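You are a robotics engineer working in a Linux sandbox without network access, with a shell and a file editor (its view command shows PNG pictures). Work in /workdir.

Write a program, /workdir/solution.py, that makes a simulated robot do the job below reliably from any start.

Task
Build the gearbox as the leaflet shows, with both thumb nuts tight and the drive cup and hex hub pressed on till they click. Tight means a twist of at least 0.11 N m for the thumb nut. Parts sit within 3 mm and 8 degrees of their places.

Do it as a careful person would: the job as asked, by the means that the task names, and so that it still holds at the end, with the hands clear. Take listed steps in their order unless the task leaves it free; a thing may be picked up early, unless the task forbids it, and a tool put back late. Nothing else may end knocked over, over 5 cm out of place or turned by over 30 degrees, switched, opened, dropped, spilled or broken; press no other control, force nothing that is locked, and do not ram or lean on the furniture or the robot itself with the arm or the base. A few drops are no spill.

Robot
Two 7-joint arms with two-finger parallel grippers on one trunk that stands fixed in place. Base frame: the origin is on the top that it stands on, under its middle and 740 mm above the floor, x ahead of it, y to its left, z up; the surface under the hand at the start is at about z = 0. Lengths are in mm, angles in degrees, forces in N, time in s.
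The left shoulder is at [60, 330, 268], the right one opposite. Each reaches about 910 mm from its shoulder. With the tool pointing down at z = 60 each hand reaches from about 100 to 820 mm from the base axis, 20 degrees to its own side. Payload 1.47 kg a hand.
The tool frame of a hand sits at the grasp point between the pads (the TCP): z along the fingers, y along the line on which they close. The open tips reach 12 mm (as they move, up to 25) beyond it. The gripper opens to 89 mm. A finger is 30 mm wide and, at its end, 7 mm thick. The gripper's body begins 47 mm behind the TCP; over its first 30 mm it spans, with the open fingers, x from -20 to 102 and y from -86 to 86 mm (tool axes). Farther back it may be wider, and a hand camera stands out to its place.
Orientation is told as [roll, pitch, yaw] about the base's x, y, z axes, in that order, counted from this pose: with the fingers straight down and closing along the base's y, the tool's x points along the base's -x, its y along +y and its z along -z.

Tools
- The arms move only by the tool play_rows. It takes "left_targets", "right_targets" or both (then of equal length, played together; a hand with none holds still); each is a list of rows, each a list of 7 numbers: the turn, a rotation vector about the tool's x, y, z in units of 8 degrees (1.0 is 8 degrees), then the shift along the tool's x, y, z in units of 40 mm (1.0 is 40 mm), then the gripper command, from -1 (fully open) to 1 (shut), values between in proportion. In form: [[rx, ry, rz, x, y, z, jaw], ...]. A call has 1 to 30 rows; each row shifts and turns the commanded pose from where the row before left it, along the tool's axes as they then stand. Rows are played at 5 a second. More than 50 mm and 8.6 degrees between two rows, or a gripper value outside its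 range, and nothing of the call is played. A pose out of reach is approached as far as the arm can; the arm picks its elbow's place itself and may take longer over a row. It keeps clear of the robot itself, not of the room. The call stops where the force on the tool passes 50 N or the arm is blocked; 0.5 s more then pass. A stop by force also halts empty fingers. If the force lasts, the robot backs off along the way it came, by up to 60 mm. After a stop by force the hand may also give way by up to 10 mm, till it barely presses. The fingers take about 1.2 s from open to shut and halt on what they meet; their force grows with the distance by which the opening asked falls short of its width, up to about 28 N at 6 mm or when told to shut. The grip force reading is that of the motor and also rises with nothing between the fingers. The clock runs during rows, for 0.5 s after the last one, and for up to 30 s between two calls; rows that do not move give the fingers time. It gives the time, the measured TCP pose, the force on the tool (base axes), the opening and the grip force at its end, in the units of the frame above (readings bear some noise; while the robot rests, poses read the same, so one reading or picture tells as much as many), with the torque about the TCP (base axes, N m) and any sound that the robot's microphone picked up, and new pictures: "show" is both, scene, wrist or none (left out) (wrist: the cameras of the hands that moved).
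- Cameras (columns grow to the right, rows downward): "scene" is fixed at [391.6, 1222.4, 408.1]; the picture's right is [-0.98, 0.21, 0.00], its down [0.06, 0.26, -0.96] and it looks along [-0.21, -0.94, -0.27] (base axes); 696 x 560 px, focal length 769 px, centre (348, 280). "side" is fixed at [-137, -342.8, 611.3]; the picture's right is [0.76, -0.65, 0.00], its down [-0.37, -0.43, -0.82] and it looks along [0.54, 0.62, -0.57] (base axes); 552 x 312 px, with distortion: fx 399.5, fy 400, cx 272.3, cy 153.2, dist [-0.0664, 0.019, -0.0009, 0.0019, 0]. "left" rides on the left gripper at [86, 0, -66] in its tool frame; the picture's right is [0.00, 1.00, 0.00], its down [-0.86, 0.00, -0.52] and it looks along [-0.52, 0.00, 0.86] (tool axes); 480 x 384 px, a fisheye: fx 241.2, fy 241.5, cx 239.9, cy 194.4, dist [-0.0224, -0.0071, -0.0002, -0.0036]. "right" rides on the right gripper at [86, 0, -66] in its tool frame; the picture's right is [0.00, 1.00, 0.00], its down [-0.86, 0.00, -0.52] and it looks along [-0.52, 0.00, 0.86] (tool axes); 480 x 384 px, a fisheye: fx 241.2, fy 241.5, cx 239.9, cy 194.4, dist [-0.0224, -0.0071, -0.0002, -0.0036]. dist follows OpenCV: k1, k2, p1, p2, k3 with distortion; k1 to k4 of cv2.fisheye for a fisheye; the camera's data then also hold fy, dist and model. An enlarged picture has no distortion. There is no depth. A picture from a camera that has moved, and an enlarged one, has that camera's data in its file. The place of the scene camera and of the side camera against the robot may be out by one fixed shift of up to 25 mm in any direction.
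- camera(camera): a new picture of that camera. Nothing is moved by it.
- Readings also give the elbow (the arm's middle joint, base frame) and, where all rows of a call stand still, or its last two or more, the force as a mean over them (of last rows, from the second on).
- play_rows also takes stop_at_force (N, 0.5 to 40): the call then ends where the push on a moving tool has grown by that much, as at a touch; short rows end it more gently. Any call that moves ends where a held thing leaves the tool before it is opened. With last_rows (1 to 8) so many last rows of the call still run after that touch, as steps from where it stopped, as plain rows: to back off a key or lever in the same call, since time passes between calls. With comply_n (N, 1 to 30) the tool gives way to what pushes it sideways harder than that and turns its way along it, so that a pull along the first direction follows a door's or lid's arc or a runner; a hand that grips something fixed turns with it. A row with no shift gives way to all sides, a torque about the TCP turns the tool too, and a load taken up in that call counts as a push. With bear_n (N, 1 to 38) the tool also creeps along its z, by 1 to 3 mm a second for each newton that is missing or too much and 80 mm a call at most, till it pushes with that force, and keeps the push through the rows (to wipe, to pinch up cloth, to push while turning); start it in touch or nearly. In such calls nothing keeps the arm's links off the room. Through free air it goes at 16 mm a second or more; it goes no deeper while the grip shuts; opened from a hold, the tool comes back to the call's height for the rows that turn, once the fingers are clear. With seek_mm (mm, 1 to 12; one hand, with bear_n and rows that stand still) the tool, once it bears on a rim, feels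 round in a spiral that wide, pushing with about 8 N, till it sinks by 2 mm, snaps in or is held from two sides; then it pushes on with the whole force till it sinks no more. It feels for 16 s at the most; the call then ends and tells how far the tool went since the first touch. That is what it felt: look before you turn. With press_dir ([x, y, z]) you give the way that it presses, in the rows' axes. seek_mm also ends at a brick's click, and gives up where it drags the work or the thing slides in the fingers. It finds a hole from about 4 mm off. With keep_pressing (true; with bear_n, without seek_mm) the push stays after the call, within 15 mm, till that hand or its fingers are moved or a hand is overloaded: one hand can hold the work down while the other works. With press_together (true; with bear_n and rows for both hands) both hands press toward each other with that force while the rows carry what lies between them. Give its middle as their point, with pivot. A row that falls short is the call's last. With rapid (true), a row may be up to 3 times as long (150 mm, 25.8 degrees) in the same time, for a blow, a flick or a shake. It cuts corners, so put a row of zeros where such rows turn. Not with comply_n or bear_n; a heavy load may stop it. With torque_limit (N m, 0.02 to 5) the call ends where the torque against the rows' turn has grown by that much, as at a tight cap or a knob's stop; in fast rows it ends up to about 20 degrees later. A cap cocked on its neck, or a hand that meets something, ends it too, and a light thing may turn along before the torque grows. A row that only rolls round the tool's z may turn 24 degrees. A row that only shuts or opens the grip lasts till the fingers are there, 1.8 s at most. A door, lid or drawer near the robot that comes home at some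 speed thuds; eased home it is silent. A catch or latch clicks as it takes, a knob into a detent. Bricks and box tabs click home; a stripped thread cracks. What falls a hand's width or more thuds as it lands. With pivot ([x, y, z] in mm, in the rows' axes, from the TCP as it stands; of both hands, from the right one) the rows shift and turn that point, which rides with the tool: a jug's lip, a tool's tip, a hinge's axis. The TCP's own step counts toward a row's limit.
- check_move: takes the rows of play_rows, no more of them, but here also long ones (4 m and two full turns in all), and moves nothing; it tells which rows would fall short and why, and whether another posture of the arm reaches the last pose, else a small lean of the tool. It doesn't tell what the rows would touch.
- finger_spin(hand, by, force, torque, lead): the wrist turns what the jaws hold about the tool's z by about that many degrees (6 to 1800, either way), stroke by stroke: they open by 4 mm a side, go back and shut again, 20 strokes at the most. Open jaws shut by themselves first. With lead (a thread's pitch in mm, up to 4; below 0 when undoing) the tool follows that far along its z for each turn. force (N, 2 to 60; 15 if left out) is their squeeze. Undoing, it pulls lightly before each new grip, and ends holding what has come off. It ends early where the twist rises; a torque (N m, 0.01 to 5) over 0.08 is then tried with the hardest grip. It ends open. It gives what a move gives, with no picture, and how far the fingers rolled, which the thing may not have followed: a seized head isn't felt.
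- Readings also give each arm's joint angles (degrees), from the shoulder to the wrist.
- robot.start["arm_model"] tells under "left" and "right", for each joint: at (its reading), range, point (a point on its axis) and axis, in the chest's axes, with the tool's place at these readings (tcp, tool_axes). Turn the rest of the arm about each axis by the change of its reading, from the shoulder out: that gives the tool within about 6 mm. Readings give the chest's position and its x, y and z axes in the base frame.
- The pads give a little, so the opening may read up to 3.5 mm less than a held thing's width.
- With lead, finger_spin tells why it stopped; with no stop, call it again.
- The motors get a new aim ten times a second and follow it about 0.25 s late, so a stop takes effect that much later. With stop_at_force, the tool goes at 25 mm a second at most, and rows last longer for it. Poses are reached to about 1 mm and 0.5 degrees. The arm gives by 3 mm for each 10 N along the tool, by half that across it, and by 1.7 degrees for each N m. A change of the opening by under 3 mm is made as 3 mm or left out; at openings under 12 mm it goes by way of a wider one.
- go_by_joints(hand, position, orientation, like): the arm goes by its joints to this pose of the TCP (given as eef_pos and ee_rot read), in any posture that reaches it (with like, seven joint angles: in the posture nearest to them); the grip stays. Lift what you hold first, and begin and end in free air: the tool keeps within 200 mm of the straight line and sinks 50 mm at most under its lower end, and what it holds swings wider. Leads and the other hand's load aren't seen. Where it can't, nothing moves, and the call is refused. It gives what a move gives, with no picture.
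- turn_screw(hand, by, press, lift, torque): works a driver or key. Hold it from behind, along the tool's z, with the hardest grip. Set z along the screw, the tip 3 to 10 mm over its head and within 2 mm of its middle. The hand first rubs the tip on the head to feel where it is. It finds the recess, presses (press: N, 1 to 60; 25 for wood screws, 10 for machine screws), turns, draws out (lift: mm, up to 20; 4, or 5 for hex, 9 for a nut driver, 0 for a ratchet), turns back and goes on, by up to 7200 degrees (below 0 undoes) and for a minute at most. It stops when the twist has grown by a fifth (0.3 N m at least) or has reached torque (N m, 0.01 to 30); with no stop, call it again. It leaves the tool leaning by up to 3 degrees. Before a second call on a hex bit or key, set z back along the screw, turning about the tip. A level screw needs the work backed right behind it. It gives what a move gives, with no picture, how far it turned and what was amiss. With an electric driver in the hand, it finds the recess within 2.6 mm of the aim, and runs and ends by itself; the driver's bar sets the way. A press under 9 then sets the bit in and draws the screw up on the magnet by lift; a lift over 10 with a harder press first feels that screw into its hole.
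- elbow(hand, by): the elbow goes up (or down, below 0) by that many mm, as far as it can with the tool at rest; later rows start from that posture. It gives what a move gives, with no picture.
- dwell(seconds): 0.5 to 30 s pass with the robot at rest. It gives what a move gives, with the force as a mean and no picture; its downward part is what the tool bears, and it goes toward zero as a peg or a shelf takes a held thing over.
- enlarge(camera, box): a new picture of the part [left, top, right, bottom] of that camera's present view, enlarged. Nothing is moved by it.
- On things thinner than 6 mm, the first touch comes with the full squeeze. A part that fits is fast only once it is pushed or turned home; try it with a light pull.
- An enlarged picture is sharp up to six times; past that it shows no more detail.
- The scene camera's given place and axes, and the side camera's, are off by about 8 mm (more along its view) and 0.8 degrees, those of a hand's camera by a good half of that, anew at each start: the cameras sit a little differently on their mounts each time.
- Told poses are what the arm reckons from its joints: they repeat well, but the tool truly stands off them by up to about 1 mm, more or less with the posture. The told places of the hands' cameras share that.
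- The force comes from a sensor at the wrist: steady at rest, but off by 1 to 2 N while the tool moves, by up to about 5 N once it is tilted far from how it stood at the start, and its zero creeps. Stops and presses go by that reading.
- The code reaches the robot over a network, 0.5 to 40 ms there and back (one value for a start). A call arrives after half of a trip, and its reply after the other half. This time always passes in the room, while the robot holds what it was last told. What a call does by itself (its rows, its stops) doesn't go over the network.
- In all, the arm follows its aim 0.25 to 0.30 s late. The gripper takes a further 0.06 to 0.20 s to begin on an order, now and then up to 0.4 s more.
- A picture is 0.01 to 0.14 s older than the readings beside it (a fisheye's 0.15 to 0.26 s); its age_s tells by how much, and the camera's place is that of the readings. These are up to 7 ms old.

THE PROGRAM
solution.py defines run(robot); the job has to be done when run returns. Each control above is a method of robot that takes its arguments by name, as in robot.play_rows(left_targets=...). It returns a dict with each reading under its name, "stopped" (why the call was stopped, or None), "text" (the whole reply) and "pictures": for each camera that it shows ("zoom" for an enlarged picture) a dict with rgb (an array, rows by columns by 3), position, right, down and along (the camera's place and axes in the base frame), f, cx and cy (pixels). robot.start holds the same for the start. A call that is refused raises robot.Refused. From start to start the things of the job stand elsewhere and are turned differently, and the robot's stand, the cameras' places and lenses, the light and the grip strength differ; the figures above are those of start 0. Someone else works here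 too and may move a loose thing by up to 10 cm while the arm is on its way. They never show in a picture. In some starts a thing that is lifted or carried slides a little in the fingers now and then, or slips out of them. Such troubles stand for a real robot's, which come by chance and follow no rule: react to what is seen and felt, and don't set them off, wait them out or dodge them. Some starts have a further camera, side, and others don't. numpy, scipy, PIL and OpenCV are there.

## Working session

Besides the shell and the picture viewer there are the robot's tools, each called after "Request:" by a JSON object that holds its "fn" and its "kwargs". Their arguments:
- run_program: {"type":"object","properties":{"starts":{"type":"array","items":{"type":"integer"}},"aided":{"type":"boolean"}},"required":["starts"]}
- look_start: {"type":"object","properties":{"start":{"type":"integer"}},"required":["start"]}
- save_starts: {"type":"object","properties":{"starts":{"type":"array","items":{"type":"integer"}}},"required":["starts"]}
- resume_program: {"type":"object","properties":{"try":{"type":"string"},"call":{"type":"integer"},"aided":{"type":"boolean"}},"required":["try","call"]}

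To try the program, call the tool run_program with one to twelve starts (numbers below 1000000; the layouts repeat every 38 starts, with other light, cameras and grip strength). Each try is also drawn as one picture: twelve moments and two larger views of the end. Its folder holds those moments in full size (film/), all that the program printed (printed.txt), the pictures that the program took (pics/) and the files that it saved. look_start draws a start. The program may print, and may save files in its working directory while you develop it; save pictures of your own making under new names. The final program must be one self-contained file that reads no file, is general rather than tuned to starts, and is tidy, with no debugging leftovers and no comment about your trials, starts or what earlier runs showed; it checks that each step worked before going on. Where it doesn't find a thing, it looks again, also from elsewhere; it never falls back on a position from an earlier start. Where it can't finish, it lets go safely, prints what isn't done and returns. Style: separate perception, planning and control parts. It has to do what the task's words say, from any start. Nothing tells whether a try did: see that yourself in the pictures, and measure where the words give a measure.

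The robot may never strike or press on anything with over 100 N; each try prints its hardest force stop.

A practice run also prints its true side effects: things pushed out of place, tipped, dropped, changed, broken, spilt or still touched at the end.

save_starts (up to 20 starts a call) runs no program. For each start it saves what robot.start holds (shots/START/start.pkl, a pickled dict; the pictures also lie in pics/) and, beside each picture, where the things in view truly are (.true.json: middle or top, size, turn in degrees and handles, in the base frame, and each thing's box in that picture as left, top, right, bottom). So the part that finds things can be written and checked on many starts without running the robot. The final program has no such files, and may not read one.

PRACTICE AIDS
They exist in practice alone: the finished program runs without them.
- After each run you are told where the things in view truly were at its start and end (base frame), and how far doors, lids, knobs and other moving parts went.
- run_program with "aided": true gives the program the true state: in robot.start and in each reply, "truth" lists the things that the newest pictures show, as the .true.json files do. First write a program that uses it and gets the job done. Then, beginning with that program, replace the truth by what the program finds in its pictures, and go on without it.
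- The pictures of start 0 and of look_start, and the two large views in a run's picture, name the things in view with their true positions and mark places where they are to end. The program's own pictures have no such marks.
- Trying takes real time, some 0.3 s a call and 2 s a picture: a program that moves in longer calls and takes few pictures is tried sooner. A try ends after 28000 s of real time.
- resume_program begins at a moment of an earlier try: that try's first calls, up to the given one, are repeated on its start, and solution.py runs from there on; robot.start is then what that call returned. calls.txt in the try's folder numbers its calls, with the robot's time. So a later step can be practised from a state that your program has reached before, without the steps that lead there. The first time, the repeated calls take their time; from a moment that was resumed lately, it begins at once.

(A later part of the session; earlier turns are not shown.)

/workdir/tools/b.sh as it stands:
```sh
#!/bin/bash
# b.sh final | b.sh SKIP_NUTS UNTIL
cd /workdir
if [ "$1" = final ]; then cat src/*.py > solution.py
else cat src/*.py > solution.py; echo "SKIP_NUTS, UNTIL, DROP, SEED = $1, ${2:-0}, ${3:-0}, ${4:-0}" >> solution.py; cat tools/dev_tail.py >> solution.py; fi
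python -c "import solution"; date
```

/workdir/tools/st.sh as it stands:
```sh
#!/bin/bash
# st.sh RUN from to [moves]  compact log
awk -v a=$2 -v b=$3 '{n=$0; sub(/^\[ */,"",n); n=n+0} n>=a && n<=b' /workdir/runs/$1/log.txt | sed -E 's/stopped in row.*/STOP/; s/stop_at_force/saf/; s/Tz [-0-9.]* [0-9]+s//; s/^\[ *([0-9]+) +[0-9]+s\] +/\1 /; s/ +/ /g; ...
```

```bash
cd /workdir && bash tools/st.sh 048_start221 68 150 1 | cut -c1-170; echo; bash tools/st.sh 048_start201 170 200 1 | cut -c1-170
```

```text
68 measure bearing l 0.85 [174.2 460.2 13. ] t0.3 h163.5 moved [-3. 1.7 0. ]
68 close_on the bearing left [174.2 460.2 44.1] lean 30 cost 1.7
69 play_ l 17 {'saf': 5} [173.9 459.9 43.7] [0.3 -29.8 -165.3] w 33.6 F [0.4 0.1 -0.3] 
70 play_ l 1 [173.8 459.7 43.5] [-0.3 -29.8 -165. ] w 21.1 F [0.1 0.2 -0.1] 
71 play_ l 6 [173.8 459.8 119.5] [-0.3 -29.8 -165. ] w 21.1 F [0.2 0.3 -0.6] 
72 go_by l [343.7 428.5 115.9] [-0.1 -30. -120. ] w 21.1 F [0.6 0.3 -0.5] 
74 load bearing 0.81 raw/used [-0.5 0.8 -0.1] [-0.2 0.5 -0.2] 0.2
75 measure base l 0.68 [316.7 361.6 -0.3] t0.4 h-100.4 moved [1.4 0.3 -0.4]
76 play_ l 3 [321.9 391.7 115.9] [-0.5 -29.5 -119.8] w 21.1 F [0.6 0.4 -0.6] 
77 play_ l 16 {'saf': 4.0} [321.6 391.7 42.6] [-0.1 -29.4 -120.1] w 21.1 F [0.7 0.4 -0.5] 
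78 play_ l 4 {'saf': 4.0} [321.8 391.9 39.5] [-0.1 -29.4 -120.1] w 21.1 F [0.8 0.5 -0.3] STOP
79 play_ l 2 {'saf': 6.0} [321.7 391.9 39.5] [0. -29.4 -120.2] w 21.1 F [0.6 0.3 0.2] STOP
80 play_ l 2 {'saf': 8.0} [322.1 392. 39.6] [-0.5 -29.7 -119.9] w 21.1 F [0.8 0.5 0.2] STOP
80 lower IN bearing in the base False foot 9.4
80 PRINT the IN bearing in the base did not go in
81 play_ l 6 [321.7 392.2 115.1] [-0.1 -29.8 -120.1] w 21.1 F [0.8 0.3 -0.8] 
82 go_by l [322.4 434.2 114.9] [0.1 -29.7 -90. ] w 21.1 F [0.7 0.1 -0.7] 
84 load bearing 0.72 raw/used [-0.5 0.3 0.2] [-0.1 0.2 -0.1] 0.5
85 measure base l 0.63 [316.8 362. -0.3] t0.4 h-100.7 moved [0.1 0.4 0. ]
86 identify bearing l [322.5 392.7] 0.20 - cpu 5
87 play_ l 3 [322.4 392.3 115.4] [0.6 -30. -90.5] w 21.1 F [0.8 0.4 -0.7] 
88 play_ l 16 {'saf': 4.0} [322.4 392.3 42.7] [0.5 -30.1 -90.5] w 21.1 F [0.8 0.2 -0.5] 
89 play_ l 4 {'saf': 4.0} [322.6 391.5 39.7] [0.5 -30.1 -90.5] w 21.1 F [0.7 0.5 -0.1] STOP
90 play_ l 3 {'saf': 6.0} [322.4 392.2 39.4] [0.5 -30.1 -90.5] w 21.1 F [0.7 0.2 0.1] STOP
91 play_ l 2 {'saf': 8.0} [322.6 392.3 39.4] [-0.1 -30.1 -90.2] w 21.1 F [0.6 0.4 0.3] STOP
92 play_ l 1 [323.3 392.3 42.9] [0.5 -30. -90.5] w 21.1 F [0.9 0.2 -0.8] 
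93 play_ l 4 {'saf': 4.0} [323.2 392.5 39.6] [0.5 -30. -90.5] w 21.1 F [0.7 0.4 0.1] STOP
94 play_ l 3 {'saf': 6.0} [323.2 392.5 39.6] [0.5 -30.1 -90.4] w 21.1 F [1.1 0.1 0.1] STOP
95 play_ l 1 [322.3 393.6 42.8] [-0.1 -29.6 -89.6] w 21.1 F [1. 0.1 -0.9] 
96 play_ l 4 {'saf': 4.0} [322.3 393.6 39.7] [-0.1 -29.6 -89.6] w 21.1 F [0.9 0.3 -0.1] STOP
97 play_ l 3 {'saf': 6.0} [322.2 393.7 39.7] [-0.1 -30.1 -90.2] w 21.1 F [0.5 0.2 0.1] STOP
98 play_ l 1 [321.1 392.2 42.7] [0.5 -30. -90.5] w 21.1 F [0.8 0.3 -0.7] 
99 play_ l 4 {'saf': 4.0} [321.3 392.4 39.5] [0.5 -30.1 -90.5] w 21.1 F [1. 0.3 -0.1] STOP
100 play_ l 3 {'saf': 6.0} [321.1 392.5 39.5] [0.5 -30. -90.4] w 21.1 F [0.5 0.4 -0.1] STOP
101 play_ l 1 [321.4 390.1 43. ] [0.5 -30.1 -90.5] w 21.1 F [0.9 0.2 -0.7] 
102 play_ l 4 {'saf': 4.0} [321.9 390.3 40.2] [0.5 -30. -90.5] w 21.1 F [0.9 0.2 -0.7] STOP
103 play_ l 3 {'saf': 6.0} [321.8 390.5 39.8] [0.5 -30.1 -90.4] w 21.1 F [0.7 0.3 -0.3] STOP
103 lower IN bearing in the base False foot 9.7
103 PRINT the IN bearing in the base did not go in
104 play_ l 6 [322.2 392.8 114.9] [0.1 -30. -90.1] w 21.1 F [1. 0.4 -0.8] 
105 go_by l [344. 429.8 115.7] [-0.2 -30.1 -120. ] w 21.1 F [0.7 0.2 -0.7] 
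107 load bearing 0.76 raw/used [0.2 0.1 0.2] [0.1 0. 0.1] 3.0
108 measure base l 0.68 [317.4 362.2 -0.2] t0.5 h-100.8 moved [0.6 0.2 0.1]
109 identify bearing l [323.3 392.8] 0.11 - cpu 5
110 play_ l 3 [321.8 391.8 115.7] [0. -27.2 -120.1] w 21.1 F [0.7 0.3 -0.7] 
111 play_ l 16 {'saf': 4.0} [322.6 391.4 43.1] [0. -27.3 -120.1] w 21.1 F [0.7 0.1 -0.5] 
112 play_ l 4 {'saf': 4.0} [323.1 391.9 39.5] [0. -27.3 -120. ] w 21.1 F [0.7 0.3 0. ] STOP
113 play_ l 2 {'saf': 6.0} [322.7 391.7 39.5] [0.1 -27.2 -120.1] w 21.1 F [0.4 0.4 0.1] STOP
114 play_ l 2 {'saf': 8.0} [322.6 391.6 39.5] [0.1 -27.2 -120.2] w 21.1 F [0.4 0.2 0.1] STOP
115 play_ l 1 [323.6 391.5 42.8] [-0.2 -26.8 -120.1] w 21.1 F [0.7 0.2 -0.6] 
116 play_ l 4 {'saf': 4.0} [324.4 391.8 40.4] [-0.2 -26.8 -120. ] w 21.1 F [0.7 0.6 -0.2] STOP
117 play_ l 3 {'saf': 6.0} [324.3 391.8 40. ] [0. -26.9 -120.2] w 21.1 F [0.5 0.2 -0.4] STOP
118 play_ l 1 [323.1 393.2 43.7] [0.4 -27.2 -120.4] w 21.1 F [0.6 0.3 -0.7] 
119 play_ l 4 {'saf': 4.0} [323.7 393.4 39.5] [0.4 -27.2 -120.4] w 21.1 F [0.6 0. 0.2] STOP
120 play_ l 2 {'saf': 6.0} [322.9 393.4 39.5] [0.3 -27.2 -120.3] w 21.1 F [0.4 0.2 0.1] STOP
121 play_ l 1 [320.7 393.1 43.1] [0. -26.8 -120.2] w 21.1 F [0.5 0.4 -0.5] 
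122 play_ l 4 {'saf': 4.0} [321.1 393.5 40.3] [0. -26.8 -120.2] w 21.1 F [0.7 0.3 -0.4] STOP
123 play_ l 3 {'saf': 6.0} [321.1 393.5 40.2] [0. -26.8 -120.2] w 21.1 F [0.5 0.3 -0.1] STOP
124 play_ l 1 [319.6 391.2 43.8] [0.3 -27.2 -120.4] w 21.1 F [0.6 0.3 -0.5] 
125 play_ l 4 {'saf': 4.0} [319.8 391.3 40.3] [0.3 -27.2 -120.4] w 21.1 F [0.8 0. 0. ] STOP
126 play_ l 3 {'saf': 6.0} [319.8 391.3 40.3] [0.3 -27.2 -120.3] w 21.1 F [0.4 0.2 0.2] STOP
127 play_ l 1 [321.1 389.3 43.2] [-0.5 -27.1 -120. ] w 21.1 F [0.5 0.2 -0.9] 
128 play_ l 4 {'saf': 4.0} [321.4 389.7 40.1] [-0.5 -27.1 -120. ] w 21.1 F [0.4 0.3 -0.6] STOP
129 play_ l 3 {'saf': 6.0} [321.4 389.8 40. ] [-0.3 -27.1 -120.1] w 21.1 F [0.4 0.3 -0.1] STOP
130 play_ l 1 [322.1 389.9 43.4] [0.5 -27.2 -120.5] w 21.1 F [0.5 0.1 -0.9] 
131 play_ l 4 {'saf': 4.0} [323.2 390.2 39.9] [0.5 -27.2 -120.5] w 21.1 F [0.7 0.4 0.1] STOP
132 play_ l 3 {'saf': 6.0} [323.3 389.7 39.9] [0.4 -27. -120.3] w 21.1 F [0.6 0.3 -0.1] STOP
132 lower IN bearing in the base False foot 9.7
132 PRINT the IN bearing in the base did not go in
133 play_ l 6 [321.6 391. 115.3] [-0.2 -27. -120. ] w 21.1 F [0.6 0.2 -0.8] 
134 go_by l [389.2 28.1 215.5] [0.3 -27.4 164.5] w 21.1 F [0. 0.2 -0.3] 
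135 go_by l [419.3 1.3 104.5] [0.3 -27.5 164.5] w 21.1 F [-0.1 0.4 -0.4] 
137 play_ l 15 {'saf': 4} [419.3 0.1 38.5] [0.4 -27.4 164.5] w 21.1 F [0. 0.2 -0.1] 
138 play_ l 6 {'saf': 3} [419.3 0.7 30.7] [0.4 -27.4 164.5] w 21.1 F [0.2 -0.1 0.4] STOP
139 play_ l 1 [419.2 0.7 30.6] [0.4 -27.4 164.5] w 29.5 F [0.1 0.1 0. ] 
140 play_ l 6 [418.9 0.6 105.6] [0.4 -27.4 164.5] w 29.5 F [-0.1 0.2 0. ] 
141 play_ l 1 [418.9 0.6 105.5] [0.4 -27.4 164.5] w 34.4 F [0. 0.2 -0.1] 
142 play_ l 2 [418.2 0.2 154.5] [0.3 -27.4 164.5] w 34.4 F [-0.1 0.2 -0.4] 
143 go_by l [418.8 354.7 184.3] [0.8 -13.6 -156.8] w 34.4 F [0.3 0.1 -0.4] 
144 go_by l [202. 506.3 116.1] [0.4 0.2 -120. ] w 34.4 F [0.8 0.2 -0.3] 
146 measure bearing rack l 0.86 [174.8 507.5 0.9] t1.0 h62.4 moved [-0.9 -0.2 0.5]
147 measure bearing l 0.84 [193.1 497.6 12.9] t0.3 h153.0 moved [-3.3 1.8 -0. ]
147 close_on the bearing left [201.5 506. 40.9] lean 0 cost 1.5
148 play_ l 19 {'saf': 5} [201.4 506. 40.9] [0.1 0.3 -134.9] w 34.4 F [0.3 -0.2 -0.1] 
149 play_ l 1 [201.4 506.1 41. ] [0.1 0.3 -134.9] w 21.1 F [0.2 0. 0.2] 
150 play_ l 6 [201.7 506.2 115.5] [0.1 0.3 -134.9] w 21.1 F [0.3 0.1 -0.4] 

170 load output gear 0.68 raw/used [0.8 -0.1 0.2] [0.3 -0.1 0.4] 0.5
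171 measure base r 0.74 [333.3 -243.9 0.4] t0.4 h-175.4 moved [0.1 0.3 0.1]
172 play_ r 15 {'saf': 4.0} [301. -246.6 80.2] [-0.1 -0.3 179.8] w 8.1 F [-0.5 0.3 -0.2] 
173 play_ r 5 {'saf': 4.0} [301.7 -246.4 70.3] [-0.1 -0.3 179.8] w 8.1 F [-0.4 0.5 0.1] 
173 lower output gear True foot 5.9
174 play_ r 1 [301.7 -246.4 70.1] [-0.1 -0.3 179.8] w 15.6 F [-0.5 0.4 0.2] 
175 play_ r 6 [301.1 -246.3 144.9] [-0.1 -0.3 179.8] w 15.6 F [-0.7 0.2 0.1] 
176 measure base r 0.72 [333.9 -243.6 3.1] t0.7 h-175.6 moved [0.7 0.3 2.7]
177 seated output gear 2.75 0.80 [0.2 -0.4 2.7] t0.4
177 DONE fit the output gear
177 STEP fit the cover
178 play_ r 1 [301.1 -246.3 144.6] [-0.1 -0.3 179.8] w 69.2 F [-0.7 0.3 0. ] 
179 go_by r [509. -47.5 112.9] [0.3 0.6 -49.8] w 69.2 F [-0.6 0.2 0.3] 
181 measure cover r 0.64 [499. -38.3 0.2] t0.1 h-50.2 moved [-0.5 -2.2 -0.6]
181 close_on the cover right [508.7 -49.8 37.4] lean 0 cost 0.4
182 play_ r 17 {'saf': 5} [508.9 -49.2 51.6] [0. 0.1 -49.9] w 69.7 F [-0.2 0.4 1. ] STOP
182 PRINT fit the cover: the fingers met something on the way to the cover
183 play_ r 1 [508.5 -49.4 51.4] [0. 0.1 -49.9] w 76.4 F [-0.6 0.2 0.1] 
184 play_ r 6 [508.4 -50. 126.1] [0.1 0.1 -49.9] w 76.4 F [-0.9 0.3 0. ] 
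185 play_ l 1 [224.3 615. 350. ] [0.1 -0.1 -120. ] w 69.7 F [-0.1 0. -0.4] 
186 play_ r 2 [507.9 -50.7 176.4] [0.1 0.1 -49.9] w 76.4 F [-0.5 0. -0.3] 
187 go_by r [485.5 -438. 282.7] [0.5 -0.5 -144.9] w 76.4 F [-0.4 0. -0.1] 
188 go_by r [224.5 -615.8 349.8] [0.2 0.1 120. ] w 76.4 F [-0.4 -0.1 -0.1] 
190 go_by l [523.7 412.8 288. ] [0.4 0. -175.1] w 69.7 F [-0.3 -0.2 -0.2] 
191 go_by l [509.7 -48.4 162.5] [0.1 0. 130. ] w 69.7 F [0. -0.2 -0.3] 
192 play_ l 3 [508.7 -50.3 112.3] [0.1 0. 130. ] w 69.7 F [0.1 0. -0.2] 
194 measure cover l 0.10 [497.9 -31. -0. ] t0.0 h-50.6 moved [-1.2 7.2 -0.2]
196 identify cover l [467.7 -91.4] 0.75 [467.7 -86.5 0.1] t0.6 h-40.5 cpu 2
196 PRINT fit the cover: the cover is not where it was
197 play_ l 3 [479. -95.9 112. ] [0.4 -0.1 139.6] w 69.7 F [-0.1 -0.2 -0.2] 
199 measure cover l 0.63 [468.3 -86.3 -0. ] t0.2 h-40.3 moved [0.6 0.1 -0.1]
199 close_on the cover left [479.8 -96.2 37.2] lean 0 cost 0.5
200 play_ l 17 {'saf': 5} [479.6 -96. 36.8] [-0.2 -0.3 139.6] w 69.7 F [-0.1 -0.2 -0.1] 
```

```bash
cd /workdir && bash tools/b.sh 0 0 0 0
```

```text
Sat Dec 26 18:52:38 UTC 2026
```

Request:
{"fn": "run_program", "kwargs": {"starts": [266,267,269,270,272,274,275,278,279,287,292,293]}}

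```text
start 266: the program ran to its end; ended at 880 s after 506 calls; force stops 0; side effects: none; picture: runs/050_start266/film.png
truly, at the start (base frame, mm): gearbox base middle [304.0, 238.0, 27.0], turned -77.0 degrees; skate bearing middle [199.0, 475.0, 17.0], turned -66.0 degrees; skate bearing middle [216.0, 437.0, 17.0], turned -66.0 degrees; skate bearing middle [233.0, 398.0, 17.0], turned -66.0 degrees; skate bearing middle [237.0, 492.0, 17.0], turned -66.0 degrees; skate bearing middle [254.0, 454.0, 17.0], turned -66.0 degrees; skate bearing middle [271.0, 415.0, 17.0], turned -66.0 degrees; input gear middle [224.0, 185.0, 28.0], turned 62.0 degrees; cluster gear middle [390.0, 162.0, 21.0], turned 3.0 degrees; output gear middle [406.0, 245.0, 28.0], turned -132.0 degrees; gearbox cover middle [400.0, 378.0, 16.0], turned 10.0 degrees; thumb nut middle [558.0, -24.0, 7.0], turned 44.0 degrees; thumb nut middle [117.0, 134.0, 7.0], turned 76.0 degrees; drive cup middle [172.0, 337.0, 8.0], turned -54.0 degrees; hex hub middle [449.0, 100.0, 8.0], turned 61.0 degrees; leaflet middle [618.0, 232.0, 133.0], turned -87.0 degrees
truly, at the end (base frame, mm): gearbox base middle [305.0, 237.0, 27.0], turned -78.0 degrees; skate bearing middle [304.0, 240.0, 41.0], turned -141.0 degrees; skate bearing middle [311.0, 209.0, 9.0], turned -132.0 degrees; skate bearing middle [297.0, 270.0, 9.0], turned -109.0 degrees; skate bearing middle [311.0, 209.0, 41.0], turned 12.0 degrees; skate bearing middle [298.0, 270.0, 41.0], turned -78.0 degrees; skate bearing middle [304.0, 240.0, 9.0], turned -79.0 degrees; input gear middle [298.0, 270.0, 33.0], turned 151.0 degrees; cluster gear middle [304.0, 240.0, 26.0], turned -14.0 degrees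; output gear middle [311.0, 209.0, 33.0], turned -78.0 degrees; gearbox cover middle [305.0, 237.0, 26.0], turned -78.0 degrees; thumb nut middle [317.0, 175.0, 49.0], turned 48.0 degrees; thumb nut middle [292.0, 299.0, 49.0], turned -7.0 degrees; drive cup middle [298.0, 270.0, 58.0], turned 5.0 degrees; hex hub middle [311.0, 209.0, 57.0], turned -90.0 degrees; filament spool middle [584.0, -432.0, 96.0], turned 50.0 degrees
2298s 506 calls; 2 troubles; fit the output gear: the output gear is not where it was The gearbox is built.

start 267: the program ran to its end; ended at 838 s after 502 calls; force stops 0; side effects: none; picture: runs/050_start267/film.png
truly, at the start (base frame, mm): gearbox base middle [295.0, 129.0, 27.0], turned -151.0 degrees; skate bearing middle [357.0, 352.0, 17.0], turned -85.0 degrees; skate bearing middle [360.0, 310.0, 17.0], turned -85.0 degrees; skate bearing middle [364.0, 268.0, 17.0], turned -85.0 degrees; skate bearing middle [398.0, 355.0, 17.0], turned -85.0 degrees; skate bearing middle [402.0, 313.0, 17.0], turned -85.0 degrees; skate bearing middle [406.0, 272.0, 17.0], turned -85.0 degrees; input gear middle [416.0, 188.0, 28.0], turned -123.0 degrees; cluster gear middle [189.0, -16.0, 20.0], turned -85.0 degrees; output gear middle [223.0, -211.0, 28.0], turned -154.0 degrees; gearbox cover middle [241.0, 396.0, 16.0], turned 6.0 degrees; thumb nut middle [324.0, -124.0, 7.0], turned 99.0 degrees; thumb nut middle [482.0, 251.0, 7.0], turned -23.0 degrees; drive cup middle [456.0, -47.0, 8.0], turned 5.0 degrees; hex hub middle [404.0, 10.0, 8.0], turned 51.0 degrees; leaflet middle [630.0, 94.0, 133.0], turned -89.0 degrees
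truly, at the end (base frame, mm): gearbox base middle [303.0, 132.0, 27.0], turned -152.0 degrees; skate bearing middle [306.0, 134.0, 41.0], turned -69.0 degrees; skate bearing middle [278.0, 119.0, 9.0], turned 142.0 degrees; skate bearing middle [333.0, 149.0, 9.0], turned -114.0 degrees; skate bearing middle [278.0, 119.0, 41.0], turned -38.0 degrees; skate bearing middle [333.0, 149.0, 41.0], turned -126.0 degrees; skate bearing middle [306.0, 134.0, 9.0], turned -120.0 degrees; input gear middle [333.0, 149.0, 33.0], turned -123.0 degrees; cluster gear middle [306.0, 134.0, 26.0], turned -93.0 degrees; output gear middle [278.0, 119.0, 33.0], turned -109.0 degrees; gearbox cover middle [303.0, 133.0, 26.0], turned -152.0 degrees; thumb nut middle [248.0, 102.0, 49.0], turned 175.0 degrees; thumb nut middle [358.0, 162.0, 49.0], turned -80.0 degrees; drive cup middle [333.0, 149.0, 58.0], turned 157.0 degrees; hex hub middle [278.0, 119.0, 57.0], turned -149.0 degrees; shock body middle [300.0, 770.0, 75.0], turned -90.0 degrees
2200s 502 calls; 2 troubles; fit the drive cup: the drive cup left the fingers The gearbox is built.

start 269: the program ran to its end; ended at 994 s after 581 calls; force stops 0; side effects: none; picture: runs/050_start269/film.png
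truly, at the start (base frame, mm): gearbox base middle [271.0, 96.0, 27.0], turned -115.0 degrees; skate bearing middle [120.0, 249.0, 17.0], turned -89.0 degrees; skate bearing middle [121.0, 207.0, 17.0], turned -89.0 degrees; skate bearing middle [122.0, 165.0, 17.0], turned -89.0 degrees; skate bearing middle [162.0, 250.0, 17.0], turned -89.0 degrees; skate bearing middle [163.0, 208.0, 17.0], turned -89.0 degrees; skate bearing middle [164.0, 166.0, 17.0], turned -89.0 degrees; input gear middle [81.0, 38.0, 28.0], turned -112.0 degrees; cluster gear middle [12.0, 149.0, 21.0], turned -88.0 degrees; output gear middle [309.0, -275.0, 28.0], turned 113.0 degrees; gearbox cover middle [335.0, 297.0, 16.0], turned -84.0 degrees; thumb nut middle [323.0, -191.0, 7.0], turned -80.0 degrees; thumb nut middle [347.0, -21.0, 7.0], turned 28.0 degrees; drive cup middle [33.0, -139.0, 8.0], turned -94.0 degrees; hex hub middle [298.0, -142.0, 8.0], turned -156.0 degrees; leaflet middle [529.0, 34.0, 133.0], turned -91.0 degrees
truly, at the end (base frame, mm): gearbox base middle [275.0, 100.0, 27.0], turned -120.0 degrees; skate bearing middle [262.0, 76.0, 41.0], turned 137.0 degrees; skate bearing middle [293.0, 131.0, 41.0], turned -129.0 degrees; skate bearing middle [262.0, 76.0, 9.0], turned 0.0 degrees; skate bearing middle [277.0, 103.0, 41.0], turned -30.0 degrees; skate bearing middle [277.0, 103.0, 9.0], turned -62.0 degrees; skate bearing middle [292.0, 130.0, 9.0], turned -62.0 degrees; input gear middle [292.0, 131.0, 33.0], turned -158.0 degrees; cluster gear middle [277.0, 103.0, 26.0], turned 178.0 degrees; output gear middle [262.0, 76.0, 33.0], turned 155.0 degrees; gearbox cover middle [276.0, 101.0, 26.0], turned -120.0 degrees; thumb nut middle [244.0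, 46.0, 49.0], turned -167.0 degrees; thumb nut middle [307.0, 155.0, 49.0], turned 46.0 degrees; drive cup middle [293.0, 131.0, 58.0], turned -1.0 degrees; hex hub middle [262.0, 76.0, 57.0], turned -87.0 degrees; shock body middle [200.0, 670.0, 75.0], turned -90.0 degrees
2463s 581 calls; 5 troubles; fit the OUT bearing in the cover: the left arm fell short The gearbox is built.

start 270: the program ran to its end; ended at 1005 s after 593 calls; force stops 0; side effects: none; picture: runs/050_start270/film.png
truly, at the start (base frame, mm): gearbox base middle [414.0, -74.0, 27.0], turned 31.0 degrees; skate bearing middle [123.0, 179.0, 17.0], turned -78.0 degrees; skate bearing middle [131.0, 138.0, 17.0], turned -78.0 degrees; skate bearing middle [140.0, 97.0, 17.0], turned -78.0 degrees; skate bearing middle [164.0, 188.0, 17.0], turned -78.0 degrees; skate bearing middle [172.0, 147.0, 17.0], turned -78.0 degrees; skate bearing middle [181.0, 106.0, 17.0], turned -78.0 degrees; input gear middle [264.0, 131.0, 28.0], turned -58.0 degrees; cluster gear middle [298.0, -143.0, 20.0], turned -53.0 degrees; output gear middle [167.0, -250.0, 28.0], turned -137.0 degrees; gearbox cover middle [440.0, 206.0, 16.0], turned 84.0 degrees; thumb nut middle [387.0, -168.0, 7.0], turned -45.0 degrees; thumb nut middle [410.0, -260.0, 7.0], turned 60.0 degrees; drive cup middle [81.0, -64.0, 8.0], turned -131.0 degrees; hex hub middle [369.0, 22.0, 8.0], turned -3.0 degrees; leaflet middle [622.0, -10.0, 133.0], turned -89.0 degrees
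truly, at the end (base frame, mm): gearbox base middle [411.0, -73.0, 27.0], turned 30.0 degrees; skate bearing middle [435.0, -58.0, 41.0], turned 42.0 degrees; skate bearing middle [381.0, -90.0, 41.0], turned 160.0 degrees; skate bearing middle [381.0, -90.0, 9.0], turned 60.0 degrees; skate bearing middle [408.0, -74.0, 41.0], turned 163.0 degrees; skate bearing middle [435.0, -58.0, 9.0], turned 151.0 degrees; skate bearing middle [408.0, -74.0, 9.0], turned -149.0 degrees; input gear middle [381.0, -90.0, 33.0], turned -28.0 degrees; cluster gear middle [408.0, -74.0, 26.0], turned -33.0 degrees; output gear middle [435.0, -58.0, 33.0], turned 117.0 degrees; gearbox cover middle [411.0, -73.0, 26.0], turned 30.0 degrees; thumb nut middle [356.0, -104.0, 49.0], turned -130.0 degrees; thumb nut middle [465.0, -41.0, 49.0], turned -115.0 degrees; drive cup middle [381.0, -90.0, 58.0], turned 112.0 degrees; hex hub middle [435.0, -58.0, 57.0], turned 23.0 degrees; shock body middle [300.0, 670.0, 75.0], turned -90.0 degrees
2517s 593 calls; 5 troubles; fit the OUT thumb nut: the thumb nut left the fingers The gearbox is built.

start 272: the program ran to its end; ended at 751 s after 448 calls; force stops 0; side effects: none; picture: runs/050_start272/film.png
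truly, at the start (base frame, mm): gearbox base middle [320.0, -197.0, 27.0], turned -88.0 degrees; skate bearing middle [318.0, 75.0, 17.0], turned -91.0 degrees; skate bearing middle [317.0, 33.0, 17.0], turned -91.0 degrees; skate bearing middle [316.0, -9.0, 17.0], turned -91.0 degrees; skate bearing middle [360.0, 74.0, 17.0], turned -91.0 degrees; skate bearing middle [359.0, 32.0, 17.0], turned -91.0 degrees; skate bearing middle [358.0, -10.0, 17.0], turned -91.0 degrees; input gear middle [454.0, -303.0, 28.0], turned 177.0 degrees; cluster gear middle [401.0, -308.0, 21.0], turned -101.0 degrees; output gear middle [440.0, -231.0, 28.0], turned 94.0 degrees; gearbox cover middle [446.0, 87.0, 16.0], turned -93.0 degrees; thumb nut middle [366.0, -432.0, 7.0], turned -24.0 degrees; thumb nut middle [416.0, -147.0, 7.0], turned -158.0 degrees; drive cup middle [249.0, -233.0, 8.0], turned 107.0 degrees; hex hub middle [132.0, -192.0, 8.0], turned 173.0 degrees; bearing rack middle [338.0, 33.0, 9.0], turned -91.0 degrees
truly, at the end (base frame, mm): gearbox base middle [326.0, -196.0, 27.0], turned -87.0 degrees; skate bearing middle [326.0, -193.0, 41.0], turned 163.0 degrees; skate bearing middle [328.0, -224.0, 9.0], turned -88.0 degrees; skate bearing middle [324.0, -161.0, 9.0], turned -119.0 degrees; skate bearing middle [328.0, -224.0, 41.0], turned -178.0 degrees; skate bearing middle [324.0, -162.0, 41.0], turned -57.0 degrees; skate bearing middle [326.0, -192.0, 9.0], turned -88.0 degrees; input gear middle [324.0, -161.0, 33.0], turned 147.0 degrees; cluster gear middle [326.0, -192.0, 26.0], turned -116.0 degrees; output gear middle [328.0, -224.0, 33.0], turned 60.0 degrees; gearbox cover middle [326.0, -196.0, 26.0], turned -87.0 degrees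; thumb nut middle [329.0, -259.0, 49.0], turned -34.0 degrees; thumb nut middle [322.0, -133.0, 49.0], turned 136.0 degrees; drive cup middle [324.0, -161.0, 58.0], turned -60.0 degrees; hex hub middle [328.0, -224.0, 57.0], turned 0.0 degrees; shock body middle [300.0, 470.0, 75.0], turned -90.0 degrees
2173s 448 calls; 0 troubles; The gearbox is built.

start 274: the program ran to its end; ended at 810 s after 456 calls; force stops 0; side effects: none; picture: runs/050_start274/film.png
truly, at the start (base frame, mm): gearbox base middle [411.0, -67.0, 27.0], turned -17.0 degrees; skate bearing middle [167.0, 177.0, 17.0], turned -100.0 degrees; skate bearing middle [159.0, 135.0, 17.0], turned -100.0 degrees; skate bearing middle [152.0, 94.0, 17.0], turned -100.0 degrees; skate bearing middle [208.0, 169.0, 17.0], turned -100.0 degrees; skate bearing middle [201.0, 128.0, 17.0], turned -100.0 degrees; skate bearing middle [193.0, 87.0, 17.0], turned -100.0 degrees; input gear middle [226.0, -140.0, 28.0], turned -180.0 degrees; cluster gear middle [339.0, -331.0, 21.0], turned 93.0 degrees; output gear middle [150.0, -242.0, 28.0], turned 87.0 degrees; gearbox cover middle [316.0, 232.0, 16.0], turned 115.0 degrees; thumb nut middle [472.0, 45.0, 7.0], turned -73.0 degrees; thumb nut middle [468.0, -282.0, 7.0], turned -168.0 degrees; drive cup middle [277.0, -100.0, 8.0], turned -14.0 degrees; hex hub middle [412.0, -177.0, 8.0], turned 136.0 degrees; leaflet middle [612.0, -103.0, 133.0], turned -89.0 degrees
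truly, at the end (base frame, mm): gearbox base middle [415.0, -61.0, 27.0], turned -18.0 degrees; skate bearing middle [443.0, -69.0, 41.0], turned 7.0 degrees; skate bearing middle [412.0, -59.0, 41.0], turned 156.0 degrees; skate bearing middle [443.0, -69.0, 9.0], turned 166.0 degrees; skate bearing middle [383.0, -50.0, 41.0], turned -106.0 degrees; skate bearing middle [412.0, -59.0, 9.0], turned 138.0 degrees; skate bearing middle [382.0, -50.0, 9.0], turned -130.0 degrees; input gear middle [383.0, -50.0, 33.0], turned -136.0 degrees; cluster gear middle [412.0, -59.0, 26.0], turned 92.0 degrees; output gear middle [443.0, -69.0, 33.0], turned -64.0 degrees; gearbox cover middle [415.0, -60.0, 26.0], turned -18.0 degrees; thumb nut middle [355.0, -42.0, 49.0], turned -95.0 degrees; thumb nut middle [475.0, -80.0, 49.0], turned 152.0 degrees; drive cup middle [383.0, -50.0, 58.0], turned -106.0 degrees; hex hub middle [443.0, -69.0, 57.0], turned 165.0 degrees; shock body middle [300.0, 570.0, 75.0], turned -90.0 degrees
2210s 456 calls; 0 troubles; The gearbox is built.

start 275: the program ran to its end; ended at 848 s after 492 calls; force stops 0; side effects: none; picture: runs/050_start275/film.png
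truly, at the start (base frame, mm): gearbox base middle [222.0, -91.0, 27.0], turned -171.0 degrees; skate bearing middle [301.0, 124.0, 17.0], turned -73.0 degrees; skate bearing middle [313.0, 84.0, 17.0], turned -73.0 degrees; skate bearing middle [325.0, 44.0, 17.0], turned -73.0 degrees; skate bearing middle [341.0, 136.0, 17.0], turned -73.0 degrees; skate bearing middle [353.0, 96.0, 17.0], turned -73.0 degrees; skate bearing middle [365.0, 56.0, 17.0], turned -73.0 degrees; input gear middle [325.0, -223.0, 28.0], turned -73.0 degrees; cluster gear middle [478.0, -115.0, 21.0], turned -44.0 degrees; output gear middle [389.0, -299.0, 28.0], turned 9.0 degrees; gearbox cover middle [176.0, 76.0, 16.0], turned 126.0 degrees; thumb nut middle [328.0, -327.0, 7.0], turned 175.0 degrees; thumb nut middle [174.0, -298.0, 7.0], turned 23.0 degrees; drive cup middle [380.0, -44.0, 8.0], turned -11.0 degrees; hex hub middle [367.0, -92.0, 8.0], turned 14.0 degrees; leaflet middle [630.0, -69.0, 133.0], turned -90.0 degrees
truly, at the end (base frame, mm): gearbox base middle [223.0, -87.0, 27.0], turned -173.0 degrees; skate bearing middle [226.0, -87.0, 41.0], turned -75.0 degrees; skate bearing middle [227.0, -87.0, 9.0], turned -60.0 degrees; skate bearing middle [258.0, -83.0, 9.0], turned -121.0 degrees; skate bearing middle [195.0, -90.0, 41.0], turned -104.0 degrees; skate bearing middle [258.0, -83.0, 41.0], turned -166.0 degrees; skate bearing middle [195.0, -91.0, 9.0], turned 29.0 degrees; input gear middle [258.0, -83.0, 33.0], turned 14.0 degrees; cluster gear middle [227.0, -86.0, 26.0], turned 14.0 degrees; output gear middle [195.0, -90.0, 33.0], turned -70.0 degrees; gearbox cover middle [223.0, -87.0, 26.0], turned -173.0 degrees; thumb nut middle [161.0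, -95.0, 49.0], turned 166.0 degrees; thumb nut middle [286.0, -79.0, 49.0], turned -33.0 degrees; drive cup middle [258.0, -83.0, 58.0], turned -75.0 degrees; hex hub middle [195.0, -90.0, 57.0], turned -55.0 degrees; shock body middle [300.0, 570.0, 75.0], turned -90.0 degrees
2323s 492 calls; 2 troubles; fit the output gear: the output gear is not where it was The gearbox is built.

start 278: the program ran to its end; ended at 998 s after 554 calls; force stops 0; side effects: none; picture: runs/050_start278/film.png
truly, at the start (base frame, mm): gearbox base middle [120.0, 36.0, 27.0], turned 84.0 degrees; skate bearing middle [234.0, 62.0, 17.0], turned -90.0 degrees; skate bearing middle [234.0, 20.0, 17.0], turned -90.0 degrees; skate bearing middle [234.0, -22.0, 17.0], turned -90.0 degrees; skate bearing middle [276.0, 62.0, 17.0], turned -90.0 degrees; skate bearing middle [276.0, 20.0, 17.0], turned -90.0 degrees; skate bearing middle [276.0, -22.0, 17.0], turned -90.0 degrees; input gear middle [205.0, -180.0, 28.0], turned 139.0 degrees; cluster gear middle [351.0, -72.0, 21.0], turned -170.0 degrees; output gear middle [414.0, -355.0, 28.0], turned -72.0 degrees; gearbox cover middle [439.0, -62.0, 16.0], turned 99.0 degrees; thumb nut middle [262.0, -175.0, 7.0], turned -171.0 degrees; thumb nut middle [422.0, -442.0, 7.0], turned -92.0 degrees; drive cup middle [110.0, -414.0, 8.0], turned 17.0 degrees; hex hub middle [278.0, -508.0, 8.0], turned -154.0 degrees; bearing rack middle [255.0, 20.0, 9.0], turned -90.0 degrees
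truly, at the end (base frame, mm): gearbox base middle [399.0, 55.0, 27.0], turned -149.0 degrees; skate bearing middle [428.0, 72.0, 41.0], turned -138.0 degrees; skate bearing middle [402.0, 56.0, 41.0], turned -136.0 degrees; skate bearing middle [375.0, 40.0, 41.0], turned -89.0 degrees; skate bearing middle [428.0, 72.0, 9.0], turned -75.0 degrees; skate bearing middle [402.0, 56.0, 9.0], turned -59.0 degrees; skate bearing middle [375.0, 41.0, 9.0], turned -74.0 degrees; input gear middle [428.0, 72.0, 33.0], turned 155.0 degrees; cluster gear middle [402.0, 56.0, 26.0], turned -135.0 degrees; output gear middle [375.0, 40.0, 33.0], turned -146.0 degrees; gearbox cover middle [399.0, 54.0, 26.0], turned -149.0 degrees; thumb nut middle [453.0, 87.0, 49.0], turned -92.0 degrees; thumb nut middle [345.0, 22.0, 49.0], turned -27.0 degrees; drive cup middle [428.0, 72.0, 58.0], turned -85.0 degrees; hex hub middle [375.0, 40.0, 57.0], turned -75.0 degrees; shock body middle [300.0, 470.0, 75.0], turned -90.0 degrees
2534s 554 calls; 0 troubles; The gearbox is built.

start 279: the program ran to its end; ended at 918 s after 519 calls; force stops 0; side effects: none; picture: runs/050_start279/film.png
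truly, at the start (base frame, mm): gearbox base middle [267.0, 343.0, 27.0], turned -80.0 degrees; skate bearing middle [152.0, 543.0, 17.0], turned -63.0 degrees; skate bearing middle [172.0, 506.0, 17.0], turned -63.0 degrees; skate bearing middle [191.0, 468.0, 17.0], turned -63.0 degrees; skate bearing middle [190.0, 562.0, 17.0], turned -63.0 degrees; skate bearing middle [209.0, 525.0, 17.0], turned -63.0 degrees; skate bearing middle [228.0, 488.0, 17.0], turned -63.0 degrees; input gear middle [486.0, 206.0, 28.0], turned -19.0 degrees; cluster gear middle [360.0, 174.0, 21.0], turned -169.0 degrees; output gear middle [436.0, 336.0, 28.0], turned -179.0 degrees; gearbox cover middle [406.0, 573.0, 16.0], turned 94.0 degrees; thumb nut middle [417.0, 43.0, 7.0], turned 149.0 degrees; thumb nut middle [458.0, 111.0, 7.0], turned 105.0 degrees; drive cup middle [378.0, 231.0, 8.0], turned -173.0 degrees; hex hub middle [121.0, 168.0, 8.0], turned -64.0 degrees; leaflet middle [614.0, 246.0, 133.0], turned -91.0 degrees
truly, at the end (base frame, mm): gearbox base middle [304.0, -3.0, 27.0], turned 179.0 degrees; skate bearing middle [307.0, -3.0, 41.0], turned 101.0 degrees; skate bearing middle [276.0, -2.0, 9.0], turned -5.0 degrees; skate bearing middle [338.0, -3.0, 9.0], turned -110.0 degrees; skate bearing middle [276.0, -3.0, 41.0], turned 98.0 degrees; skate bearing middle [339.0, -4.0, 41.0], turned 29.0 degrees; skate bearing middle [307.0, -3.0, 9.0], turned -31.0 degrees; input gear middle [339.0, -3.0, 33.0], turned -80.0 degrees; cluster gear middle [307.0, -3.0, 26.0], turned 128.0 degrees; output gear middle [276.0, -2.0, 33.0], turned 57.0 degrees; gearbox cover middle [304.0, -3.0, 26.0], turned 179.0 degrees; thumb nut middle [367.0, -4.0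, 49.0], turned 61.0 degrees; thumb nut middle [241.0, -2.0, 49.0], turned -11.0 degrees; drive cup middle [339.0, -4.0, 58.0], turned -5.0 degrees; hex hub middle [276.0, -2.0, 57.0], turned 30.0 degrees; filament spool middle [584.0, -332.0, 96.0], turned 50.0 degrees
2336s 519 calls; 4 troubles; fit the hex hub: there is no free route for the left arm The gearbox is built.

start 287: the program ran to its end; ended at 816 s after 471 calls; force stops 0; side effects: none; picture: runs/050_start287/film.png
truly, at the start (base frame, mm): gearbox base middle [423.0, -292.0, 27.0], turned -136.0 degrees; skate bearing middle [205.0, -7.0, 17.0], turned -101.0 degrees; skate bearing middle [197.0, -48.0, 17.0], turned -101.0 degrees; skate bearing middle [189.0, -89.0, 17.0], turned -101.0 degrees; skate bearing middle [246.0, -15.0, 17.0], turned -101.0 degrees; skate bearing middle [238.0, -56.0, 17.0], turned -101.0 degrees; skate bearing middle [230.0, -97.0, 17.0], turned -101.0 degrees; input gear middle [437.0, -397.0, 28.0], turned 104.0 degrees; cluster gear middle [265.0, -273.0, 21.0], turned -132.0 degrees; output gear middle [434.0, -506.0, 28.0], turned 13.0 degrees; gearbox cover middle [418.0, -70.0, 16.0], turned 8.0 degrees; thumb nut middle [162.0, -295.0, 7.0], turned 18.0 degrees; thumb nut middle [219.0, -587.0, 7.0], turned 9.0 degrees; drive cup middle [227.0, -150.0, 8.0], turned 108.0 degrees; hex hub middle [340.0, -174.0, 8.0], turned -133.0 degrees; leaflet middle [618.0, -326.0, 133.0], turned -88.0 degrees
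truly, at the end (base frame, mm): gearbox base middle [417.0, -292.0, 27.0], turned -138.0 degrees; skate bearing middle [396.0, -312.0, 41.0], turned -45.0 degrees; skate bearing middle [419.0, -291.0, 41.0], turned -144.0 degrees; skate bearing middle [396.0, -312.0, 9.0], turned -136.0 degrees; skate bearing middle [443.0, -269.0, 41.0], turned 162.0 degrees; skate bearing middle [419.0, -291.0, 9.0], turned 158.0 degrees; skate bearing middle [442.0, -269.0, 9.0], turned 155.0 degrees; input gear middle [442.0, -269.0, 33.0], turned 101.0 degrees; cluster gear middle [419.0, -291.0, 26.0], turned 152.0 degrees; output gear middle [396.0, -312.0, 33.0], turned 11.0 degrees; gearbox cover middle [417.0, -293.0, 26.0], turned -138.0 degrees; thumb nut middle [463.0, -250.0, 49.0], turned -126.0 degrees; thumb nut middle [370.0, -335.0, 49.0], turned -32.0 degrees; drive cup middle [443.0, -269.0, 58.0], turned -75.0 degrees; hex hub middle [396.0, -312.0, 57.0], turned -30.0 degrees; long spring middle [350.0, 495.0, 23.0], turned -90.0 degrees
2218s 471 calls; 0 troubles; The gearbox is built.

start 292: the program ran to its end; ended at 968 s after 589 calls; force stops 0; side effects: none; picture: runs/050_start292/film.png
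truly, at the start (base frame, mm): gearbox base middle [375.0, -255.0, 27.0], turned 31.0 degrees; skate bearing middle [260.0, -19.0, 17.0], turned -92.0 degrees; skate bearing middle [259.0, -61.0, 17.0], turned -92.0 degrees; skate bearing middle [258.0, -103.0, 17.0], turned -92.0 degrees; skate bearing middle [302.0, -21.0, 17.0], turned -92.0 degrees; skate bearing middle [301.0, -63.0, 17.0], turned -92.0 degrees; skate bearing middle [300.0, -105.0, 17.0], turned -92.0 degrees; input gear middle [372.0, -378.0, 28.0], turned 141.0 degrees; cluster gear middle [124.0, -500.0, 21.0], turned 155.0 degrees; output gear middle [338.0, -478.0, 28.0], turned 6.0 degrees; gearbox cover middle [461.0, -51.0, 16.0], turned 169.0 degrees; thumb nut middle [366.0, -140.0, 7.0], turned -162.0 degrees; thumb nut middle [390.0, -433.0, 7.0], turned -175.0 degrees; drive cup middle [417.0, -379.0, 8.0], turned -46.0 degrees; hex hub middle [83.0, -421.0, 8.0], turned 175.0 degrees; bearing rack middle [280.0, -62.0, 9.0], turned -92.0 degrees
truly, at the end (base frame, mm): gearbox base middle [386.0, -258.0, 27.0], turned 27.0 degrees; skate bearing middle [410.0, -244.0, 41.0], turned -63.0 degrees; skate bearing middle [355.0, -274.0, 41.0], turned 178.0 degrees; skate bearing middle [383.0, -259.0, 9.0], turned 10.0 degrees; skate bearing middle [383.0, -259.0, 41.0], turned -47.0 degrees; skate bearing middle [410.0, -245.0, 9.0], turned 178.0 degrees; skate bearing middle [355.0, -273.0, 9.0], turned -154.0 degrees; input gear middle [356.0, -274.0, 33.0], turned 154.0 degrees; cluster gear middle [383.0, -259.0, 26.0], turned 164.0 degrees; output gear middle [410.0, -244.0, 33.0], turned 18.0 degrees; gearbox cover middle [386.0, -258.0, 26.0], turned 28.0 degrees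; thumb nut middle [330.0, -286.0, 49.0], turned 84.0 degrees; thumb nut middle [442.0, -229.0, 49.0], turned 129.0 degrees; drive cup middle [356.0, -274.0, 58.0], turned 120.0 degrees; hex hub middle [410.0, -244.0, 57.0], turned 60.0 degrees; long spring middle [350.0, 495.0, 23.0], turned -90.0 degrees
2578s 589 calls; 7 troubles; fit the hex hub: the hex hub is not where it was The gearbox is built.

start 293: the program ran to its end; ended at 994 s after 560 calls; force stops 0; side effects: none; picture: runs/050_start293/film.png
truly, at the start (base frame, mm): gearbox base middle [237.0, -240.0, 27.0], turned 20.0 degrees; skate bearing middle [249.0, -10.0, 17.0], turned -109.0 degrees; skate bearing middle [236.0, -50.0, 17.0], turned -109.0 degrees; skate bearing middle [222.0, -90.0, 17.0], turned -109.0 degrees; skate bearing middle [289.0, -24.0, 17.0], turned -109.0 degrees; skate bearing middle [275.0, -64.0, 17.0], turned -109.0 degrees; skate bearing middle [262.0, -103.0, 17.0], turned -109.0 degrees; input gear middle [351.0, -360.0, 28.0], turned 144.0 degrees; cluster gear middle [109.0, -155.0, 21.0], turned -37.0 degrees; output gear middle [199.0, -578.0, 28.0], turned 159.0 degrees; gearbox cover middle [451.0, -22.0, 16.0], turned -150.0 degrees; thumb nut middle [393.0, -294.0, 7.0], turned 20.0 degrees; thumb nut middle [229.0, -331.0, 7.0], turned 79.0 degrees; drive cup middle [385.0, -128.0, 8.0], turned -117.0 degrees; hex hub middle [157.0, -372.0, 8.0], turned -14.0 degrees; leaflet middle [610.0, -364.0, 133.0], turned -94.0 degrees
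truly, at the end (base frame, mm): gearbox base middle [327.0, -198.0, 27.0], turned 0.0 degrees; skate bearing middle [356.0, -197.0, 41.0], turned -90.0 degrees; skate bearing middle [292.0, -198.0, 41.0], turned -150.0 degrees; skate bearing middle [355.0, -197.0, 9.0], turned 179.0 degrees; skate bearing middle [324.0, -197.0, 41.0], turned -90.0 degrees; skate bearing middle [324.0, -197.0, 9.0], turned -110.0 degrees; skate bearing middle [292.0, -198.0, 9.0], turned -91.0 degrees; input gear middle [292.0, -198.0, 33.0], turned 170.0 degrees; cluster gear middle [323.0, -197.0, 26.0], turned -9.0 degrees; output gear middle [355.0, -197.0, 33.0], turned 9.0 degrees; gearbox cover middle [327.0, -198.0, 26.0], turned 0.0 degrees; thumb nut middle [264.0, -198.0, 49.0], turned -19.0 degrees; thumb nut middle [389.0, -197.0, 49.0], turned 114.0 degrees; drive cup middle [292.0, -199.0, 58.0], turned 20.0 degrees; hex hub middle [355.0, -197.0, 57.0], turned 165.0 degrees; long spring middle [350.0, 495.0, 23.0], turned -90.0 degrees
2485s 560 calls; 3 troubles; fit the hex hub: a move of the right arm was refused: it found no way there; nothing moved The gearbox is built.
```

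```bash
cd /workdir; for d in runs/050_start*; do echo "== $d $(tail -1 $d/log.txt | cut -c1-14)"; grep PRINT $d/log.txt | grep -v "is built" | cut -c1-150; done
```

```text
== runs/050_start266 [ 506  2298s] 
[ 170   432s] PRINT fit the output gear: the fingers shut to 0.0 mm on the output gear
[ 178   445s] PRINT fit the output gear: the output gear is not where it was
== runs/050_start267 [ 502  2200s] 
[ 111   296s] PRINT fit the middle bearing in the base: the bearing left the fingers
[ 430  1938s] PRINT fit the drive cup: the drive cup left the fingers
== runs/050_start269 [ 581  2463s] 
[ 118   331s] PRINT the OUT bearing in the base did not go in
[ 140   395s] PRINT the OUT bearing in the base did not go in
[ 168   474s] PRINT the OUT bearing in the base did not go in
[ 280   737s] PRINT fit the IN thumb nut: the thumb nut left the fingers
[ 473  2080s] PRINT fit the OUT bearing in the cover: the left arm fell short
== runs/050_start270 [ 593  2517s] 
[  97   268s] PRINT fit the IN bearing in the base: the bearing left the fingers
[ 129   340s] PRINT fit the middle bearing in the base: the bearing left the fingers
[ 233   582s] PRINT fit the cover: the fingers met something on the way to the cover
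[ 241   593s] PRINT fit the cover: the cover is not where it was
[ 329  1260s] PRINT fit the OUT thumb nut: the thumb nut left the fingers
== runs/050_start272 [ 448  2173s] 
== runs/050_start274 [ 456  2210s] 
== runs/050_start275 [ 492  2323s] 
[ 153   390s] PRINT fit the output gear: the fingers shut to 0.0 mm on the output gear
[ 161   403s] PRINT fit the output gear: the output gear is not where it was
== runs/050_start278 [ 554  2534s] 
== runs/050_start279 [ 519  2336s] 
[ 208   596s] PRINT fit the cover: the fingers met something on the way to the cover
[ 216   614s] PRINT fit the cover: the cover is not where it was
[ 463  2148s] PRINT fit the hex hub: there is no free route for the left arm
[ 463  2151s] PRINT fit the hex hub: there is no free route for the left arm
== runs/050_start287 [ 471  2218s] 
== runs/050_start292 [ 589  2578s] 
[ 112   302s] PRINT fit the OUT bearing in the base: the bearing left the fingers
[ 453  2037s] PRINT fit the hex hub: a move of the right arm was refused: it found no way there; nothing moved
[ 455  2040s] PRINT fit the hex hub: the hex hub left the fingers
[ 483  2124s] PRINT the hex hub did not go in
[ 504  2236s] PRINT the hex hub did not go in
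[ 531  2387s] PRINT the hex hub did not go in
[ 549  2429s] PRINT fit the hex hub: the hex hub is not where it was
== runs/050_start293 [ 560  2485s] 
[ 236   687s] PRINT the IN thumb nut did not go in
[ 494  2298s] PRINT fit the hex hub: the hex hub left the fingers
[ 521  2359s] PRINT fit the hex hub: a move of the right arm was refused: it found no way there; nothing moved
```

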